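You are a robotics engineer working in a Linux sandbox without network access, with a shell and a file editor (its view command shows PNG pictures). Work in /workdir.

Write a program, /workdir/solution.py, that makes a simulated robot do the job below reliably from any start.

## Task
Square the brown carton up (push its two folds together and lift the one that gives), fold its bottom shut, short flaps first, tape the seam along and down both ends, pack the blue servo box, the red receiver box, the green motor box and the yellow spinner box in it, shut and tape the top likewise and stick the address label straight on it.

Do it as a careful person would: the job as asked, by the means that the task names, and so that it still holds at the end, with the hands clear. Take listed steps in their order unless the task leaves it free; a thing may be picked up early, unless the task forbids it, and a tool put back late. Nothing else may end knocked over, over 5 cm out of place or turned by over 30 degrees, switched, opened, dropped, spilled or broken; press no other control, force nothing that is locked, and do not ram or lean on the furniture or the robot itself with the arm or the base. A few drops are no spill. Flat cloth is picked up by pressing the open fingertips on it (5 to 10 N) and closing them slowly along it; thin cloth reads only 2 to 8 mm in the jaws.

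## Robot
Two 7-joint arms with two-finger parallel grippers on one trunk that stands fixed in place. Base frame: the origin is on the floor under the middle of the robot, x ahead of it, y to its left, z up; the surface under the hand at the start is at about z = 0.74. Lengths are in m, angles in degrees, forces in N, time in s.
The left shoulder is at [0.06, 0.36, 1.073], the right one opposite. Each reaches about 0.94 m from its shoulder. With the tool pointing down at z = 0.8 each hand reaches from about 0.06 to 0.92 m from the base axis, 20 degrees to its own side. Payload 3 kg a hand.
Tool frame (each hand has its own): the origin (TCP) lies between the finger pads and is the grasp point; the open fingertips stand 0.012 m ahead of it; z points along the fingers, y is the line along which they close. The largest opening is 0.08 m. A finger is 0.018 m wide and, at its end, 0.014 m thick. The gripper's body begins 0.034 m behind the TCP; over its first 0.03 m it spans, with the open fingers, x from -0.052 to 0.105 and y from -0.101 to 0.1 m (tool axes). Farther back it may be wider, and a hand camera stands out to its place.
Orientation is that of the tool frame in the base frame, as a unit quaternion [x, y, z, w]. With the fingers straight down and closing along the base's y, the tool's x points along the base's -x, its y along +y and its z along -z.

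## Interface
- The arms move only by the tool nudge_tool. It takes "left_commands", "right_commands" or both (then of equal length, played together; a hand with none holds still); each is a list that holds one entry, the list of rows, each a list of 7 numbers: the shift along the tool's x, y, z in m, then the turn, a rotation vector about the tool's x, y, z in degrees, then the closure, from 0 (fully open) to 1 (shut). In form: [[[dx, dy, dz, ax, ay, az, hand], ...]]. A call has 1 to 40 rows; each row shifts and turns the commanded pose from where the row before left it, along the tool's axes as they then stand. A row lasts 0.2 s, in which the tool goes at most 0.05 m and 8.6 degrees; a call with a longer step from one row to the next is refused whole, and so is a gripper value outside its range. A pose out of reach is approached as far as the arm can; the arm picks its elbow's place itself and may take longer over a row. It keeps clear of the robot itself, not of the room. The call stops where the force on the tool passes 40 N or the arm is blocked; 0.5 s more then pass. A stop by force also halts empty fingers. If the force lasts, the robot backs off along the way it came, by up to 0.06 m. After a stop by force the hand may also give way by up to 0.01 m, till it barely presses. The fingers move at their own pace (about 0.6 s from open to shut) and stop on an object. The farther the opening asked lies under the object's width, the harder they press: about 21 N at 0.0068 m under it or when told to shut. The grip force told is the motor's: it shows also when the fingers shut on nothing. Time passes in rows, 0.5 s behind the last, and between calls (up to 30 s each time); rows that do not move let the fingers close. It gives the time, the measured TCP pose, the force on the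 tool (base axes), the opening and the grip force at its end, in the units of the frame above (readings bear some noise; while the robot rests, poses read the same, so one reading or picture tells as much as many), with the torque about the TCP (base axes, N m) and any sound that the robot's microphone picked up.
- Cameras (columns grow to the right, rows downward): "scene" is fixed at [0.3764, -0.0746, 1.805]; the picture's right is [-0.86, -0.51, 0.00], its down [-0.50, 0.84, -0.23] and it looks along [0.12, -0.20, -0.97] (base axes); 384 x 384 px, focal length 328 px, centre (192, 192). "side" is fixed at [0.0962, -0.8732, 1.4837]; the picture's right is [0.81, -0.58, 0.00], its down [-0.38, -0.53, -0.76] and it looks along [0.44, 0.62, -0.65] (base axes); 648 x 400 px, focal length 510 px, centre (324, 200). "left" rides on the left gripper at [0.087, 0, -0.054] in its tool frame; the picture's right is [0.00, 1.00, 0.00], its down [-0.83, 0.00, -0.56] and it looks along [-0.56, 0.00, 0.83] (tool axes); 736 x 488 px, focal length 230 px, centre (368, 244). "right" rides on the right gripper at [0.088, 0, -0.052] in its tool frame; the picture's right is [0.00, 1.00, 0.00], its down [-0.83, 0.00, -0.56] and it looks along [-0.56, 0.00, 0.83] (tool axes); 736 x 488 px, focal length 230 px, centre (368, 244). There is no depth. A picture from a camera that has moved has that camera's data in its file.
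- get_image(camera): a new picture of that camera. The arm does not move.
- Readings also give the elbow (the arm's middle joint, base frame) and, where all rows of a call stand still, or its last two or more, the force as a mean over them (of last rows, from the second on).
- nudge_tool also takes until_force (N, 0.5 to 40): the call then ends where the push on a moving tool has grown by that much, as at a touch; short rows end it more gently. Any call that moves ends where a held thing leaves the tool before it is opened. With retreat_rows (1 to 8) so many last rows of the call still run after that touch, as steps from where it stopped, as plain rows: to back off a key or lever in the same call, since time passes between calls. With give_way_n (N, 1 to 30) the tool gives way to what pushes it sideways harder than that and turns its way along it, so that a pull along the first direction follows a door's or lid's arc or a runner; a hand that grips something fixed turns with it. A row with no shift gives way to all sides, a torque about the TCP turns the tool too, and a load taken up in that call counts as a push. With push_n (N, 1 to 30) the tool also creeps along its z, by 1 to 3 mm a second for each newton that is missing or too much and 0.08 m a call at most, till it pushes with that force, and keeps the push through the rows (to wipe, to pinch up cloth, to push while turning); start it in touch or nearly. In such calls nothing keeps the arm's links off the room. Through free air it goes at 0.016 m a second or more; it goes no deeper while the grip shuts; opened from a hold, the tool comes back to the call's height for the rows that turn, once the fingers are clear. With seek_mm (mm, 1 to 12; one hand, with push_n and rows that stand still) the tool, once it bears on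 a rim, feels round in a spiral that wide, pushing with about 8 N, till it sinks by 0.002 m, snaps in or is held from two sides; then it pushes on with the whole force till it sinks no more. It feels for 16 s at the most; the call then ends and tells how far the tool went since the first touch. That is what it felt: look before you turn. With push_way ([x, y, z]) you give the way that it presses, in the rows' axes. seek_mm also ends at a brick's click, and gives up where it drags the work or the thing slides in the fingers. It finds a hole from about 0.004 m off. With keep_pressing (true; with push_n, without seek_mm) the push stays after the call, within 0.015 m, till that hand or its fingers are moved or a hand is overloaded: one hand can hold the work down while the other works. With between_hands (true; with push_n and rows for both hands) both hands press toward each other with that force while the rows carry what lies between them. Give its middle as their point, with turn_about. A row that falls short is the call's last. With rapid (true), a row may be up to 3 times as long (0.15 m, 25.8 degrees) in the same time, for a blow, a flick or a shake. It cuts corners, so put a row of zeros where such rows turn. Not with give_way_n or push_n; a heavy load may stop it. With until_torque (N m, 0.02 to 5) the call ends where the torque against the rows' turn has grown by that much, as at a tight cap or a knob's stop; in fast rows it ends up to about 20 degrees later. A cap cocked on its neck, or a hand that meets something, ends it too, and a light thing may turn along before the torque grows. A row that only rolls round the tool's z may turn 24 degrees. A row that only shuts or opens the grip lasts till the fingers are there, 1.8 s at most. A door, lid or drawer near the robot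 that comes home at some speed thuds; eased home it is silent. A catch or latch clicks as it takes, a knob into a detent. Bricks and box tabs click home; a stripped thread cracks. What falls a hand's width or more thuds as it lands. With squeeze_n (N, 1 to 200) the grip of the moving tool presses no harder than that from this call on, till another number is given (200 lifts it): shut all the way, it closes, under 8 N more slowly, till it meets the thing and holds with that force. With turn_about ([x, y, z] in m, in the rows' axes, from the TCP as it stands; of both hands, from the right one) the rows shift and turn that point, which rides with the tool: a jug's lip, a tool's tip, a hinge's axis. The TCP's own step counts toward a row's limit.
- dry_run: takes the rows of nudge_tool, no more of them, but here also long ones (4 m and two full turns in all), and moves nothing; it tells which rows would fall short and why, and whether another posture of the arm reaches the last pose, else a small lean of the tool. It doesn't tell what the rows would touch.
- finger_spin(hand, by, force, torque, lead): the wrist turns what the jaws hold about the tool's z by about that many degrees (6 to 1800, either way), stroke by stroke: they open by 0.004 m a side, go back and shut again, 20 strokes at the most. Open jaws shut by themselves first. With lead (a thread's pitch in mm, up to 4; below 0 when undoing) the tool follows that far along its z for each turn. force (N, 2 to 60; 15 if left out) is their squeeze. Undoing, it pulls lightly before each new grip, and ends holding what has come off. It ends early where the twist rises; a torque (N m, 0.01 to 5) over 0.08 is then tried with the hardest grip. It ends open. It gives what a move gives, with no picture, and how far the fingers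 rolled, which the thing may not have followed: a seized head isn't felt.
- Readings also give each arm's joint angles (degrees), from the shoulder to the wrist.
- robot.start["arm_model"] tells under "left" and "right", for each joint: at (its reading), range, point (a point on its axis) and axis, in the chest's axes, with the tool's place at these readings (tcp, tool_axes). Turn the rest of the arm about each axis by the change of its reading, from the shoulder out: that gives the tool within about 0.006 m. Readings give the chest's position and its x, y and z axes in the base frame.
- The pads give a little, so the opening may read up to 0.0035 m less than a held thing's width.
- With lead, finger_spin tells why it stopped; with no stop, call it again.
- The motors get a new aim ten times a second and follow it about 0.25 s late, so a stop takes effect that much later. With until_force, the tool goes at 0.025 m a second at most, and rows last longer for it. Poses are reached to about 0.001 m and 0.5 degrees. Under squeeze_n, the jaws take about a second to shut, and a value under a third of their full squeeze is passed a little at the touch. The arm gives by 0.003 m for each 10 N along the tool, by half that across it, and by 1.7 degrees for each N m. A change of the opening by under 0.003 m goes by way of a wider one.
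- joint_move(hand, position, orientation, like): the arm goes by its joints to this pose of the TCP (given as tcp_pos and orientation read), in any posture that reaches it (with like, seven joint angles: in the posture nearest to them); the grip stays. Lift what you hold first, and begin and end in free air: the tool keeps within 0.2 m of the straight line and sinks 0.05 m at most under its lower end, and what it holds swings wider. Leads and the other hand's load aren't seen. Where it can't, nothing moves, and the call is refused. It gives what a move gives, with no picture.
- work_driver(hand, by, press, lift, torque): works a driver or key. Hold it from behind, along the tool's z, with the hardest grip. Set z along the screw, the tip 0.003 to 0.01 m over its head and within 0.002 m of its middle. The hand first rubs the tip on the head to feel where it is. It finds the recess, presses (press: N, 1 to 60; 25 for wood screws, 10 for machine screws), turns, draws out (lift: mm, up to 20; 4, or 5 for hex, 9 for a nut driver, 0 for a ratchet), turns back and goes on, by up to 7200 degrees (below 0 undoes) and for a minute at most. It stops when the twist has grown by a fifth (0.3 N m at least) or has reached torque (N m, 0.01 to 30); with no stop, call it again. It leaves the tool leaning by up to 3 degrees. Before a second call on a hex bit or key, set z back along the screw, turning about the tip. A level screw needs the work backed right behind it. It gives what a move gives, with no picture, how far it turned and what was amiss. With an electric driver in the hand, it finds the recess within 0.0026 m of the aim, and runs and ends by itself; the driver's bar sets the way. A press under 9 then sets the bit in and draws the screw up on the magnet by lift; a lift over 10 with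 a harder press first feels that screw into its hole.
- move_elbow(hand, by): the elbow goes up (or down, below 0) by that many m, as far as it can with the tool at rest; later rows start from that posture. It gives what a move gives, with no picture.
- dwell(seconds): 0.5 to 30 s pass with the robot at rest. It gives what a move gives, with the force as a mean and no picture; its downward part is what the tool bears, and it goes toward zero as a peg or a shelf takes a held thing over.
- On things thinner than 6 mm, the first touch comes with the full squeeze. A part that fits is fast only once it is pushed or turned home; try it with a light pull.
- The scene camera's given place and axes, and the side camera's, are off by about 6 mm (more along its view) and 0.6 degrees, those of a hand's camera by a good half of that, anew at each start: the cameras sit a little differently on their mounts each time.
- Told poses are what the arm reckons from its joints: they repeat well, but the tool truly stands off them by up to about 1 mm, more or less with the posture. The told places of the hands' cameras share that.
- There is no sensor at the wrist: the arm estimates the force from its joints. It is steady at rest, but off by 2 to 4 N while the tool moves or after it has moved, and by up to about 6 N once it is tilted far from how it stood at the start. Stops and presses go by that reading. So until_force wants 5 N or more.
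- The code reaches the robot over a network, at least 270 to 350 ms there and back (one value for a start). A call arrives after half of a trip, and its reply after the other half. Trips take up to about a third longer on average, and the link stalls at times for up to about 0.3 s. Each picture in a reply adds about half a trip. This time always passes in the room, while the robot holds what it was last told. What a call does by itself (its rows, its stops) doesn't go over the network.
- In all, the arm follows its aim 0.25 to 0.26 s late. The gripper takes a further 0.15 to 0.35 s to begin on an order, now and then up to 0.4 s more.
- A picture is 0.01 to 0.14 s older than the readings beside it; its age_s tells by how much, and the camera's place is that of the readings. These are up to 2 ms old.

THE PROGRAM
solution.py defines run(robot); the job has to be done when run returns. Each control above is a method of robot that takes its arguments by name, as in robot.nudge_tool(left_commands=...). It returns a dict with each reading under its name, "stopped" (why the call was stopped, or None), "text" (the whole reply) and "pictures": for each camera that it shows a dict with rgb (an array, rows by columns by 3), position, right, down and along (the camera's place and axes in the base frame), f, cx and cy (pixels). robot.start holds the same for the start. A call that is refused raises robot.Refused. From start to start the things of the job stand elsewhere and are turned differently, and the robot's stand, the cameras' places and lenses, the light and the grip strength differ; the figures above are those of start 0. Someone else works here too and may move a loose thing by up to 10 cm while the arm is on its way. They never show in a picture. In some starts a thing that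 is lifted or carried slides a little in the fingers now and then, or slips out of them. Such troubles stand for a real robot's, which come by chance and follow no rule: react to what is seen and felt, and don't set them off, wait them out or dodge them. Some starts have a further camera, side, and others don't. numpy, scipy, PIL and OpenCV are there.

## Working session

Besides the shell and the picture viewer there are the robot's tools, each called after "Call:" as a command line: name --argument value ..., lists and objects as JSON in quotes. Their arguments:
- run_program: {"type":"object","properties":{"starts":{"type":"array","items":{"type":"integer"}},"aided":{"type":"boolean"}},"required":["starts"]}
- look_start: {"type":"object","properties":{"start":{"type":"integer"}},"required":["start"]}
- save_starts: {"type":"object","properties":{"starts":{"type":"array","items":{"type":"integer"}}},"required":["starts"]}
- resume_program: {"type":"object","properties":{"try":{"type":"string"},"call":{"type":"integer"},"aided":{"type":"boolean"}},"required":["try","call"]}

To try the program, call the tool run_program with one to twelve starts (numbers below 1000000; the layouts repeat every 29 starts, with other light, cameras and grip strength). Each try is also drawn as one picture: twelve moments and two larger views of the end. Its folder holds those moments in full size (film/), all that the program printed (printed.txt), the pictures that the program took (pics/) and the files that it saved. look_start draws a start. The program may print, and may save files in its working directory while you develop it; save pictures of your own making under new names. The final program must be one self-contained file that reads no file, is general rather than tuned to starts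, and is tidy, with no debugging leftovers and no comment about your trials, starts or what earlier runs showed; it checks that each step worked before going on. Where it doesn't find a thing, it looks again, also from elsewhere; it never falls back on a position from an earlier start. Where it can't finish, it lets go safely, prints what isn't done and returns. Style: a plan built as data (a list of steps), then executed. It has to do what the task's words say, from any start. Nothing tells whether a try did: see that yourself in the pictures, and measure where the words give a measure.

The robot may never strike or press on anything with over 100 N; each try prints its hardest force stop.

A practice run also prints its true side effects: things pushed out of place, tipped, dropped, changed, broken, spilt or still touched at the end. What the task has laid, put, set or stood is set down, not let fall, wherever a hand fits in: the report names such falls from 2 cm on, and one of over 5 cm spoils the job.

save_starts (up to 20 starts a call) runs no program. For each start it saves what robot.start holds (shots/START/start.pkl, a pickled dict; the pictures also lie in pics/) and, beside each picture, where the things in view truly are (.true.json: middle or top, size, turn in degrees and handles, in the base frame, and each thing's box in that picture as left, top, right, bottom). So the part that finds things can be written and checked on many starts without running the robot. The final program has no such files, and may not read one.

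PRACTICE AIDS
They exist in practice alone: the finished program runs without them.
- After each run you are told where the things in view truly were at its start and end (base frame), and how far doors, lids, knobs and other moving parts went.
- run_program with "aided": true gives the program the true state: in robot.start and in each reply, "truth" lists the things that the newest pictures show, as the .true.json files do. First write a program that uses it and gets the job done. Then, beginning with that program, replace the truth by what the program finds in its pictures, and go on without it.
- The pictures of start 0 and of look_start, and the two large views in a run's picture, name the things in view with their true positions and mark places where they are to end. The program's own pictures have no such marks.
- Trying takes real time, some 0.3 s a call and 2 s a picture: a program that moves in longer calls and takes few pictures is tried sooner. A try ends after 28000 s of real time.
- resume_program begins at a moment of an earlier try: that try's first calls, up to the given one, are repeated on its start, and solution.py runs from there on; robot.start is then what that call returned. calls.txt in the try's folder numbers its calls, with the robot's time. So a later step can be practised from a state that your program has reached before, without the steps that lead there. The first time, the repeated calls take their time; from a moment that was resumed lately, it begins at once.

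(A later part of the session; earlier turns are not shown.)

Call:
resume_program --try "034_start10" --call 163 --aided true

```text
start 10: the program ran to its end; ended at 598 s after 23 calls; force stops 6, the hardest at 47 N; side effects: parcel back top is still touched; parcel front top is still touched; picture: runs/035_start10/film.png
truly, at the start (base frame, m): brown carton middle [0.538, -0.269, 0.742], turned -90.0 degrees; blue servo box middle [0.733, -0.023, 0.754], turned -156.0 degrees; brown carton inside top [0.494, -0.269, 0.818], turned -90.0 degrees; red receiver box middle [0.469, -0.076, 0.752], turned -161.0 degrees; green motor box middle [0.393, -0.022, 0.76], turned -1.0 degrees; yellow spinner box middle [0.595, -0.012, 0.758], turned 171.0 degrees; address label middle [0.743, -0.144, 0.815], turned -90.0 degrees; brown carton back bottom flap middle [0.449, -0.419, 0.751], turned to 0.0 degrees (shut 90.0, open 0.0); brown carton back wall middle [0.538, -0.419, 0.751], turned to 178.0 degrees (shut 90.0, open 0.0); brown carton back top flap middle [0.627, -0.419, 0.751], turned to 0.0 degrees (shut 90.0, open 0.0); grey sock middle [0.705, 0.126, 0.771], its own corners (two of the hem, then the upper outer ends) [[0.659, 0.146, 0.743], [0.695, 0.106, 0.754], [0.713, 0.134, 0.741], [0.73, 0.181, 0.742]], the middle of its top edge [0.713, 0.139, 0.83], 22% lying open; red tape gun middle [0.582, -0.66, 0.769], turned 10.0 degrees; grey sock middle [0.561, 0.13, 0.769], its own corners (two of the hem, then the upper outer ends) [[0.535, 0.095, 0.745], [0.59, 0.147, 0.749], [0.548, 0.166, 0.75], [0.593, 0.171, 0.75]], the middle of its top edge [0.559, 0.091, 0.775], 21% lying open; brown carton front bottom flap middle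 [0.449, -0.269, 0.742], turned to 0.0 degrees (shut 90.0, open 0.0); brown carton left bottom flap middle [0.453, -0.239, 0.748], turned to 0.0 degrees (shut 90.0, open 0.0); brown carton left wall middle [0.538, -0.239, 0.748], turned to 2.0 degrees (shut 90.0, open 0.0)
truly, at the end (base frame, m): brown carton middle [0.612, -0.23, 0.792], turned 18.0 degrees; blue servo box middle [0.623, -0.261, 0.758], turned 18.0 degrees; brown carton inside top [0.635, -0.303, 0.748], turned 18.0 degrees; red receiver box middle [0.655, -0.333, 0.758], turned -69.0 degrees; green motor box middle [0.622, -0.274, 0.792], turned -71.0 degrees; yellow spinner box middle [0.644, -0.332, 0.788], turned -69.0 degrees; address label middle [0.743, -0.144, 0.815], turned -90.0 degrees; brown carton back top flap middle [0.665, -0.373, 0.882], turned to 1.4 degrees (shut 90.0, open 0.0); brown carton front top flap middle [0.612, -0.233, 0.881], turned to 4.9 degrees (shut 90.0, open 0.0); brown carton back wall middle [0.665, -0.374, 0.794], turned to 92.6 degrees (shut 90.0, open 0.0); brown carton right top flap middle [0.719, -0.276, 0.871], turned to 36.2 degrees (shut 90.0, open 0.0); brown carton left top flap middle [0.521, -0.34, 0.874], turned to -25.6 degrees (shut 90.0, open 0.0); brown carton back bottom flap middle [0.654, -0.338, 0.743], turned to 90.0 degrees (shut 90.0, open 0.0); brown carton left wall middle [0.537, -0.335, 0.793], turned to 87.4 degrees (shut 90.0, open 0.0); brown carton right wall middle [0.74, -0.269, 0.793], turned to 87.4 degrees (shut 90.0, open 0.0); brown carton front bottom flap middle [0.624, -0.267, 0.742], turned to 90.1 degrees (shut 90.0, open 0.0)
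truly, parts that move: brown carton back bottom flap turns from 90 (shut) to 0 (open) degrees: 0 at the start, 0 to 90.1 on the way, 90 at the end; brown carton back wall turns from 90 (shut) to 0 (open) degrees: 178 at the start, 92.6 to 178 on the way, 92.6 at the end; brown carton back top flap turns from 90 (shut) to 0 (open) degrees: 0 at the start, -120.1 to 1.4 on the way, 1.4 at the end; brown carton front bottom flap turns from 90 (shut) to 0 (open) degrees: 0 at the start, 0 to 90.3 on the way, 90.1 at the end; brown carton left bottom flap turns from 90 (shut) to 0 (open) degrees: 0 at the start, 0 to 90.7 on the way, 90.4 at the end; brown carton left wall turns from 90 (shut) to 0 (open) degrees: 2 at the start, 2 to 87.4 on the way, 87.4 at the end; brown carton front top flap turns from 90 (shut) to 0 (open) degrees: 1 at the start, -124.9 to 4.9 on the way, 4.9 at the end; brown carton right top flap turns from 90 (shut) to 0 (open) degrees: -0 at the start, -23.1 to 67.1 on the way, 36.2 at the end
58, 0.792] y5 t90 Bt=-67 Bw=93 Fb=90 Ft=-71 Lt=-37 Lw=87 Rb=90 Rt=66 Rw=87 
[10] dwell t568 |L 563,-260,859 e1,-4,8 F-6,-2,4 w79.6 |R 645,-330,873 e-2,-0,-1 F-0,1,8 w0.2
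    torque [[0.21, -0.3, 0.39], [-0.25, 0.44, 0.09]] grip [0.1, 1.0]
[11] t570 |R 647,-331,872 e8,-3,-47 F-0,2,9 w2.7 STOP stopped in row 3 (right hand): the force on the tool passed its limit at 47 N (the readings are from after the
   T : C[0.56, -0.258, 0.792] y4 t90 Bt=-67 Bw=93 Fb=90 Ft=-71 Lt=-37 Lw=87 Rb=90 Rt=66 Rw=87 
[12] t574 |R 402,-367,922 e0,0,-4 F-1,2,0 w0.0
[13] t575 |R 401,-368,882 e-0,-1,-4 F-1,0,2 w0.0
    qL [19.9, 58.8, 36.5, 85.4, -21.7, 15.6, -28.2] qR [-2.9, -11.7, 0.5, 165.2, 16.7, 29.1, -116.3]
[14] t579 |R 498,-350,906 e-12,-2,49 F-0,0,0 w13.9 STOP stopped in row 19 (right hand): the force on the tool passed its limit at 46 N (the readings are from after th
   T : C[0.61, -0.224, 0.792] y18 t90 Bb=90 Bw=93 Fb=90 Ft=-71 Lb=90 Lt=-14 Lw=87 Rb=90 Rt=36 
[15] t580 |R 505,-350,905 e5,0,83 F-2,-0,5 w0.0 STOP stopped in row 2 (right hand): the force on the tool passed its limit at 47 N (the readings are from after the
   T : C[0.61, -0.225, 0.792] y18 t90 Bb=90 Bw=93 Fb=90 Ft=-71 Lb=90 Lt=-14 Lw=87 Rb=90 Rt=36 
[16] dwell t585 |L 567,-259,858 e5,-3,7 F-5,-2,0 w80.0 |R 505,-350,905 e0,0,0 F-2,-0,5 w0.0
    torque [[0.23, -0.14, 0.56], [-0.14, -0.09, 0.01]] grip [0.0, 0.1]
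[17] t586 |R 507,-351,905 e-2,-2,-14 F-3,1,6 w0.0 STOP stopped in row 2 (right hand): the force on the tool passed its limit at 40 N (the readings are from after the
   T : C[0.61, -0.225, 0.792] y18 t90 Bb=90 Bw=93 Fb=90 Ft=-71 Lb=90 Lt=-13 Lw=87 Rb=90 Rt=36 
[18] t588 |L 566,-258,906 e5,-2,7 F-4,-4,-2 w80.0
   T : C[0.61, -0.225, 0.792] y18 t90 Bb=90 Bt=-67 Bw=93 Fb=90 Ft=-71 Lb=90 Lt=-13 Lw=87 Rt=36 
[ 0.637 -0.297  0.792] [0.95105652 0.30901699 0.        ]
[20] t592 |L 590,-141,853 e5,-3,6 F-6,-1,-2 w0.0 |R 687,-456,846 e-2,-0,-1 F0,1,1 w0.0
   T : C[0.61, -0.228, 0.792] y19 t90 Bb=90 Bt=-67 Bw=93 Fb=90 Ft=-71 Lw=87 Rt=36 Rw=87 
[22] t596 |L 611,-206,918 e4,-2,7 F-3,0,-3 w0.0 |R 666,-390,910 e-2,-0,-2 F1,-1,-1 w0.0
   T : C[0.61, -0.228, 0.8] y20 t91 Bb=90 Bt=-1 Bw=93 Fb=90 Ft=-6 Lt=-26 Lw=87 Rt=36 Rw=87 
[23] t598 |L 618,-217,917 e-5,38,40 F-4,2,-2 w1.1 |R 662,-389,908 e11,-49,31 F3,-2,-1 w0.2 STOP stopped in row 6 (left hand): the force on the tool passed its limit at 46 N (the readings are from after the 
   T : C[0.611, -0.23, 0.792] y18 t90 Bb=90 Bt=1 Bw=93 Fb=90 Ft=5 Lt=-26 Lw=87 Rt=36 Rw=87
```

```bash
cd /workdir; ls; ls dev; cat dev/lib.py
```

```text
__pycache__
dev
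pics
runs
shots
solution.py
start0
e1.py
e10.py
e11.py
e12.py
e13.py
e14.py
e15.py
e16.py
e17.py
e18.py
e2.py
e3.py
e4.py
e5.py
e6.py
e7.py
e8.py
e8b.py
e9.py
lay.py
lib.py
mk.sh
mont.py
pic.py
import math, time
import numpy as np
import cv2
from scipy.spatial.transform import Rotation as Rot

X, Y, Z = np.eye(3)
HANDS = ("left", "right")


def vec(*a):
    return np.array(a, float)


def unit(v):
    v = np.asarray(v, float)
    return v / np.linalg.norm(v)


def turn(axis, deg):
    return Rot.from_rotvec(unit(axis) * math.radians(deg)).as_matrix()


def frame(z, x=None, y=None):
    z = unit(z)
    if x is not None:
        x = unit(np.asarray(x, float) - z * np.dot(x, z))
        return np.column_stack([x, np.cross(z, x), z])
    y = unit(np.asarray(y, float) - z * np.dot(y, z))
    return np.column_stack([np.cross(y, z), y, z])


DOWN = frame(-Z, y=Y)


def rotvec(A, B):
    return Rot.from_matrix(A.T @ B).as_rotvec()


class Bot:
    def __init__(self, robot):
        self.robot = robot
        self.last = robot.start
        self.grip = {h: (1.0 if robot.start[h + "_grasp_force"] > 5 else round(max(0.0, 1 - robot.start[h + "_width"] / 0.08), 2)) for h in HANDS}
        self.cmd = {h: self.pose(h) for h in HANDS}
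        self.n = 0

    def pose(self, h):
        return np.array(self.last[h + "_tcp_pos"], float), Rot.from_quat(self.last[h + "_orientation"]).as_matrix()

    def force(self, h):
        return np.array(self.last[h + "_contact_force"], float)

    def sync(self, *hs):
        for h in hs or HANDS:
            self.cmd[h] = self.pose(h)

    def note(self, tag="", hands=HANDS):
        r = self.last
        f = lambda v, k=1, d=0: ",".join(f"{x*k:.{d}f}" for x in v)
        s = f"[{self.n}]{tag} t{r['clock']:.0f}"
        for h in hands:
            p, R = self.pose(h)
            s += f" |{h[0].upper()} {f(p,1000)} e{f(p - self.cmd[h][0],1000)} F{f(self.force(h))} w{r[h+'_width']*1000:.1f}"
        if r.get("stopped"):
            s += " STOP " + str(r["stopped"])[:110]
        for l in r["text"].split("\n"):
            if "sound" in l.lower() or "heard" in l.lower() or "microphone" in l.lower():
                s += " SND " + l
        print(s[:230])

    def path(self, left=None, right=None, step=0.04, deg=7.0, tag="", **opt):
        """left/right: lists of waypoints (p, R[, grip]) of equal length."""
        ways = {h: w for h, w in zip(HANDS, (left, right)) if w}
        count = len(next(iter(ways.values())))
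        cur = {h: self.cmd[h] for h in ways}
        grip = dict(self.grip)
        seq = {h: [] for h in ways}
        for i in range(count):
            n = 1
            tgt = {}
            for h, w in ways.items():
                p = cur[h][0] if w[i][0] is None else np.asarray(w[i][0], float)
                R = cur[h][1] if w[i][1] is None else w[i][1]
                if len(w[i]) > 2 and w[i][2] is not None:
                    grip[h] = w[i][2]
                tgt[h] = (p, R)
                n = max(n, math.ceil(np.linalg.norm(p - cur[h][0]) / step - 1e-6),
                        math.ceil(np.degrees(np.linalg.norm(rotvec(cur[h][1], R))) / deg - 1e-6))
            for h in ways:
                (p0, R0), (p1, R1) = cur[h], tgt[h]
                rv = rotvec(R0, R1)
                for k in range(1, n + 1):
                    seq[h].append((p0 + (p1 - p0) * k / n, R0 @ Rot.from_rotvec(rv * k / n).as_matrix(), grip[h]))
                cur[h] = tgt[h]
        total = len(next(iter(seq.values())))
        calls = math.ceil(total / 40)
        size = math.ceil(total / calls)
        for a in range(0, total, size):
            args = {}
            for h in ways:
                p0, R0 = self.cmd[h]
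                rows = []
                for p, R, g in seq[h][a:a + size]:
                    rows.append([*map(float, R0.T @ (p - p0)), *map(float, np.degrees(rotvec(R0, R))), float(g)])
                    p0, R0 = p, R
                args[h + "_commands"] = [rows]
                self.cmd[h] = (p0, R0)
                self.grip[h] = g
            self.last = self.robot.nudge_tool(**args, **opt)
            self.n += 1
            self.note(tag, ways)
            short = [l for l in self.last["text"].split("\n") if "out of reach" in l]
            if short:
                print("   SHORT", short)
            if self.last.get("stopped") or short:
                self.sync(*ways)
                return False
        return True

    def go(self, h, p=None, R=None, g=None, **opt):
        return self.path(**{h: [(p, R, g)]}, **opt)

    def look(self, cam):
        r = self.robot.get_image(camera=cam)
        self.n += 1
        self.truth = r.get("truth")
        return r["pictures"][cam]


CAM_AT = vec(0.087, 0, -0.054)
CAM_AXES = np.column_stack([vec(0, 1, 0), unit([-0.828, 0, -0.561]), unit([-0.561, 0, 0.828])])


def view(eye, target, right):
    """Tool pose that puts the hand camera at eye, looking at target, picture's right along right."""
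    eye = np.asarray(eye, float)
    C = frame(np.asarray(target) - eye, x=right)
    R = C @ CAM_AXES.T
    return eye - R @ CAM_AT, R


class Arm:
    """Kinematics of one arm, from the model that the robot gives."""

    def __init__(self, start, hand):
        m = start["arm_model"][hand]
        chest = np.array(start["chest axes"], float).T
        origin = np.array(start["chest position"], float)
        self.at = np.radians(m["at"])
        self.low, self.high = np.radians(m["range"]).T
        self.points = np.array(m["point"]) @ chest.T + origin
        self.axes = np.array([unit(chest @ a) for a in m["axis"]])
        self.tcp = chest @ m["tcp"] + origin
        self.tool = Rot.from_matrix(chest @ np.array(m["tool_axes"]).T).as_matrix()
        self.cross = [np.cross(np.eye(3), a) for a in self.axes]

    def forward(self, q):
        R, t = np.eye(3), np.zeros(3)
        points, axes = np.empty((7, 3)), np.empty((7, 3))
        for i, d in enumerate(q - self.at):
            points[i], axes[i] = R @ self.points[i] + t, R @ self.axes[i]
            K = self.cross[i]
            S = np.eye(3) + math.sin(d) * K + (1 - math.cos(d)) * K @ K
            t = t + R @ (self.points[i] - S @ self.points[i])
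            R = R @ S
        return R @ self.tcp + t, R @ self.tool, points, axes

    def solve(self, p, R, q, rounds=60, margin=0.03):
        q = np.array(q, float)
        for _ in range(rounds):
            tp, tR, points, axes = self.forward(q)
            e = np.concatenate([p - tp, 0.3 * (tR @ rotvec(tR, R))])
            if np.linalg.norm(e) < 3e-4:
                break
            J = np.vstack([np.cross(axes, tp - points).T, 0.3 * axes.T])
            free = np.ones(7)
            for _ in range(3):
                Jf = J * free
                dq = Jf.T @ np.linalg.solve(Jf @ Jf.T + 1e-4 * np.eye(6), e)
                stuck = ((q <= self.low + margin + 1e-9) & (dq < 0)) | ((q >= self.high - margin - 1e-9) & (dq > 0))
                if not stuck.any():
                    break
                free[stuck] = 0
            q = np.clip(q + dq * min(1, 0.3 / (np.abs(dq).max() + 1e-9)), self.low + margin, self.high - margin)
        return q, float(np.linalg.norm(e))


def tell(b, tag="", truth=None, gun=False):
    T = truth if truth is not None else b.last.get("truth")
    if not T:
        return
    if isinstance(T, dict):
        T = T.get("things", list(T.values()))
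    s = "   T " + tag + ": "
    for t in sorted(T, key=lambda t: t["name"]):
        n = t["name"]
        if n == "brown carton":
            s += f"C{t['centre']} y{t['yaw']:.0f} t{t['tilt']} "
        elif n.startswith("brown carton") and "now" in t:
            w = n.split()[2:]
            s += "".join(x[0].upper() if i == 0 else x[0] for i, x in enumerate(w[:2])) + f"={t['now']:.0f} "
        elif "gun" in n or "tape" in n:
            s += f"G{t.get('centre')} y{t.get('yaw')} t{t.get('tilt')} " if gun else ""
    print(s)

TABLE = 0.74


def thing(T, name):
    for t in T or []:
        if t["name"] == name:
            return t


GRASP = vec(-0.187, 0.033, -0.004)


def gun_axes(t, al):
    a = math.radians(al)
    u = -math.cos(a) * t - math.sin(a) * Z
    v = -math.sin(a) * t + math.cos(a) * Z
    return np.column_stack([u, v, np.cross(u, v)])


def gun_tool(roller, M, gam=0):
    g = math.radians(gam)
    return roller + M @ GRASP, M @ frame(vec(math.sin(g), 0, -math.cos(g)), y=Y)


def rest(b, s=0.6, tag='', hands=HANDS):
    b.last = b.robot.dwell(seconds=s); b.n += 1
    b.note(tag + ' dwell', hands)
    print('    torque', [b.last[h + '_ft_torque'] for h in hands], 'grip', [b.last[h + '_grasp_force'] for h in hands])


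def now(b, name):
    t = thing(b.last.get("truth"), "brown carton " + name)
    return None if t is None else t["now"]


def tip(point, n, R):
    """TCP pose at which the shut fingertips just touch, at point, a face that they push along n."""
    m = np.abs(R.T @ n)
    return point - 0.012 * R[:, 2] - n * (0.008 * m[0] + 0.014 * m[1]), R


def spit(mid, a, half, beta, roll):
    """Both hands' poses on an axis a (toward the left hand); roll 0: cameras toward the robot, 90: up."""
    back = np.cross(Z, a)
    out = []
    for s in (1, -1):
        n = -s * a
        R = frame(n, x=turn(a, roll) @ back)
        R = turn(np.cross(Z, n), beta) @ R
        out.append(tip(mid + s * a * half, n, R))
    return out


def both(b, seq, g=None, **k):
    ok = b.path(left=[tuple(s[0]) + (g,) for s in seq], right=[tuple(s[1]) + (g,) for s in seq], **k)
    tell(b)
    return ok


def joints(b):
    print("    qL", b.last["left_joint angles"], "qR", b.last["right_joint angles"])


def true_carton(b, look=None):
    """centre, length direction (truth)."""
    if look:
        b.look(look); T = b.truth
    else:
        T = b.last['truth']
    f = thing(T, 'brown carton')
    bk = thing(T, 'brown carton back wall')
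    t = turn(Z, f['yaw']) @ X
    if bk:
        return (np.array(f['centre']) + bk['centre']) / 2, t
    ins = thing(T, 'brown carton inside')
    a = np.cross(Z, t); a = a * np.sign(a @ (np.array(ins['top']) - f['centre']))
    return np.array(f['centre']) + a * 0.0768, t


def flap_touch(c, n, half, rise, phi, r, R, inward=True, gap=0.0):
    f = math.radians(phi)
    d = Z * math.cos(f) + n * math.sin(f)
    o = (Z * math.sin(f) - n * math.cos(f)) * (1 if inward else -1)
    hinge = c - n * half + Z * rise + o * (0.002 + gap)
    p, _ = tip(hinge + d * r, -o, R)
    edge = R.T @ (hinge + d * 0.075 - p)
    if edge[2] < 0.012:
        w = unit((R.T @ -o) * (1, 1, 0))
        p = p - R @ w * max(0.0, 0.008 * abs(w[0]) + 0.014 * abs(w[1]) - edge @ w)
    return p, R


def lean(n, tilt, x):
    return turn(np.cross(Z, n), -tilt) @ frame(-Z, x=x)


def up(pair, dz):
    return [(p + Z * dz, R) for p, R in pair]


SHOULDER = {"left": vec(0.06, 0.36, 1.073), "right": vec(0.06, -0.36, 1.073)}


def split(h, p, R):
    """Swing (rotation vector) and twist (degrees, on the side that the wrist can take) of an orientation."""
    axis = np.cross(-Z, R[:, 2])
    s = np.linalg.norm(axis)
    swing = axis / s * math.atan2(s, -R[2, 2]) if s > 1e-9 else np.zeros(3)
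    T = Rot.from_rotvec(-swing).as_matrix() @ R @ DOWN.T
    d = p - 0.21 * R[:, 2] - SHOULDER[h]
    mid = math.degrees(math.atan2(d[1], d[0])) + 45
    return swing, mid + (math.degrees(math.atan2(T[1, 0], T[0, 0])) - mid + 180) % 360 - 180


def blend(h, a, b, n=8):
    (sa, ta), (sb, tb) = split(h, *a), split(h, *b)
    return [(a[0] + (b[0] - a[0]) * k, Rot.from_rotvec(sa + (sb - sa) * k).as_matrix() @ turn(Z, ta + (tb - ta) * k) @ DOWN)
            for k in np.linspace(0, 1, n + 1)[1:]]


def travel(b, g=None, high=1.0, **to):
    ways = {}
    for h, (p, R) in to.items():
        p0, R0 = b.cmd[h]
        a = (vec(p0[0], p0[1], max(p0[2], high)), R0)
        e = (vec(p[0], p[1], max(p[2], high)), R)
        ways[h] = [w + (g,) for w in [a] + blend(h, a, e) + [(p, R)]]
    return b.path(**ways, deg=8.4, step=0.048)
```

```bash
cd /workdir; cat dev/e18.py; d=$(find . -maxdepth 2 -name "035_start10" | head -1); echo $d; ls $d $d/pics $d/film; head -50 $d/printed.txt
```

```text
def run(robot):
    b = Bot(robot)
    c,t=true_carton(b,'side'); a=np.cross(Z,t); print(c,t)
    Rp=lean(-a,35,a)
    def pin(dz):
        return tip(c+a*0.074+Z*(0.0525+dz),-Z,Rp)+(0.0,)
    R=turn(t,8)@frame(-Z,x=-a)
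    b.path(right=[(b.cmd['right'][0]+vec(0,-0.12,0),None)])
    travel(b,0,left=pin(0.04)[:2])
    b.path(left=[pin(0.008)],step=0.02); b.path(left=[pin(-0.008)],step=0.004); tell(b)
    for n,p0 in ((-t,-15),(t,-42)):
        S=lambda phi,gap=0:flap_touch(c,n,0.1065,0.047,phi,0.062-0.022*min(1,max(phi,0)/90),R,True,gap)
        p,_=S(p0,0.004)
        travel(b,1,right=(p+Z*0.04,R),high=0.95)
        b.path(right=[S(p0,0.004)]); joints(b)
        b.path(right=[S(p) for p in range(p0+5,91,5)]); tell(b)
        b.path(right=[S(p) for p in range(95,156,5)]); tell(b); rest(b,4)
        b.path(right=[S(p) for p in range(150,84,-5)]+[(S(85)[0]+Z*0.06,R)]); tell(b)
    b.path(left=[pin(0.04)]); tell(b)
    c,t=true_carton(b,'side'); a=np.cross(Z,t); print(c,t)
    def press(phi,gap=0):
        return [flap_touch(c,n,0.0765,0.0505,phi,0.06-0.015*min(1,max(phi,0)/60),lean(n,min(50,max(30,-phi-10)),-n),True,gap) for n in (-a,a)]
    l,r=[(p-n*0.015,R) for (p,R),n in zip(press(-78),(-a,a))]
    travel(b,1,high=0.93,left=l,right=r); tell(b)
    b.look('side')
    if not both(b,[press(p) for p in range(-78,0,6)]): return
    if not both(b,[press(p) for p in range(0,61,5)]): return
    if not both(b,[press(p) for p in range(65,96,5)]): return
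    rest(b,6); b.look('side')
    both(b,[press(p) for p in range(90,39,-5)]+[up(press(30),0.06)])
    b.look('side'); tell(b,'',b.truth)
./runs/035_start10
./runs/035_start10:
calls.txt
film
film.png
pics
printed.txt
solution.py

./runs/035_start10/film:
00_389s.png
01_411s.png
02_411s.png
03_438s.png
04_464s.png
05_489s.png
06_489s.png
07_517s.png
08_547s.png
09_579s.png
10_579s.png
11_598s.png

./runs/035_start10/pics:
213_right.json
213_right.png
214_side.json
214_side.png
234_side.json
234_side.png
236_side.json
236_side.png
[ 0.5745 -0.3365  0.7925] [0.98768834 0.15643447 0.        ]
[2] t542 |R 599,-424,999 e0,-1,0 F1,1,-0 w63.1
[3] t547 |L 562,-257,899 e-0,-0,-1 F-4,-4,0 w80.0
[4] t548 |L 562,-257,867 e-0,-0,-0 F-4,-2,-0 w80.0
[5] t550 |L 563,-258,861 e1,-1,9 F-5,-2,16 w80.0
   T : C[0.56, -0.261, 0.792] y9 t90 Bt=-67 Fb=90 Ft=-71 Lb=90 Lt=-37 Lw=87 Rb=90 Rt=-7 Rw=87 
[6] t556 |R 719,-315,946 e0,0,-1 F0,0,0 w0.0
[7] t557 |R 719,-315,905 e0,0,-1 F0,1,-1 w0.0
    qL [19.1, 58.3, 37.1, 86.1, -21.3, 16.0, -28.2] qR [-1.0, 30.9, 3.7, 100.1, 7.8, 50.6, -101.9]
[8] t562 |R 643,-329,871 e3,-2,17 F-5,0,35 w0.0
   T : C[0.56, -0.261, 0.792] y8 t90 Bb=90 Bt=-67 Bw=93 Fb=90 Ft=-71 Lw=87 Rb=90 Rt=67 Rw=87 
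[9] t564 |R 647,-330,874 e-3,-4,52 F6,2,7 w13.1 STOP stopped in row 4 (right hand): the force on the tool passed its limit at 42 N (the readings are from after the
   T : C[0.56, -0.258, 0.792] y5 t90 Bt=-67 Bw=93 Fb=90 Ft=-71 Lt=-37 Lw=87 Rb=90 Rt=66 Rw=87 
[10] dwell t568 |L 563,-260,859 e1,-4,8 F-6,-2,4 w79.6 |R 645,-330,873 e-2,-0,-1 F-0,1,8 w0.2
    torque [[0.21, -0.3, 0.39], [-0.25, 0.44, 0.09]] grip [0.1, 1.0]
[11] t570 |R 647,-331,872 e8,-3,-47 F-0,2,9 w2.7 STOP stopped in row 3 (right hand): the force on the tool passed its limit at 47 N (the readings are from after the
   T : C[0.56, -0.258, 0.792] y4 t90 Bt=-67 Bw=93 Fb=90 Ft=-71 Lt=-37 Lw=87 Rb=90 Rt=66 Rw=87 
[12] t574 |R 402,-367,922 e0,0,-4 F-1,2,0 w0.0
[13] t575 |R 401,-368,882 e-0,-1,-4 F-1,0,2 w0.0
    qL [19.9, 58.8, 36.5, 85.4, -21.7, 15.6, -28.2] qR [-2.9, -11.7, 0.5, 165.2, 16.7, 29.1, -116.3]
[14] t579 |R 498,-350,906 e-12,-2,49 F-0,0,0 w13.9 STOP stopped in row 19 (right hand): the force on the tool passed its limit at 46 N (the readings are from after th
   T : C[0.61, -0.224, 0.792] y18 t90 Bb=90 Bw=93 Fb=90 Ft=-71 Lb=90 Lt=-14 Lw=87 Rb=90 Rt=36 
[15] t580 |R 505,-350,905 e5,0,83 F-2,-0,5 w0.0 STOP stopped in row 2 (right hand): the force on the tool passed its limit at 47 N (the readings are from after the
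   T : C[0.61, -0.225, 0.792] y18 t90 Bb=90 Bw=93 Fb=90 Ft=-71 Lb=90 Lt=-14 Lw=87 Rb=90 Rt=36 
[16] dwell t585 |L 567,-259,858 e5,-3,7 F-5,-2,0 w80.0 |R 505,-350,905 e0,0,0 F-2,-0,5 w0.0
    torque [[0.23, -0.14, 0.56], [-0.14, -0.09, 0.01]] grip [0.0, 0.1]
[17] t586 |R 507,-351,905 e-2,-2,-14 F-3,1,6 w0.0 STOP stopped in row 2 (right hand): the force on the tool passed its limit at 40 N (the readings are from after the
   T : C[0.61, -0.225, 0.792] y18 t90 Bb=90 Bw=93 Fb=90 Ft=-71 Lb=90 Lt=-13 Lw=87 Rb=90 Rt=36 
[18] t588 |L 566,-258,906 e5,-2,7 F-4,-4,-2 w80.0
   T : C[0.61, -0.225, 0.792] y18 t90 Bb=90 Bt=-67 Bw=93 Fb=90 Ft=-71 Lb=90 Lt=-13 Lw=87 Rt=36 
[ 0.637 -0.297  0.792] [0.95105652 0.30901699 0.        ]
[20] t592 |L 590,-141,853 e5,-3,6 F-6,-1,-2 w0.0 |R 687,-456,846 e-2,-0,-1 F0,1,1 w0.0
   T : C[0.61, -0.228, 0.792] y19 t90 Bb=90 Bt=-67 Bw=93 Fb=90 Ft=-71 Lw=87 Rt=36 Rw=87 
[22] t596 |L 611,-206,918 e4,-2,7 F-3,0,-3 w0.0 |R 666,-390,910 e-2,-0,-2 F1,-1,-1 w0.0
   T : C[0.61, -0.228, 0.8] y20 t91 Bb=90 Bt=-1 Bw=93 Fb=90 Ft=-6 Lt=-26 Lw=87 Rt=36 Rw=87 
[23] t598 |L 618,-217,917 e-5,38,40 F-4,2,-2 w1.1 |R 662,-389,908 e11,-49,31 F3,-2,-1 w0.2 STOP stopped in row 6 (left hand): the force on the tool passed its limit at 46 N (the readings are from after the 
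   T : C[0.611, -0.23, 0.792] y18 t90 Bb=90 Bt=1 Bw=93 Fb=90 Ft=5 Lt=-26 Lw=87 Rt=36 Rw=87 
```

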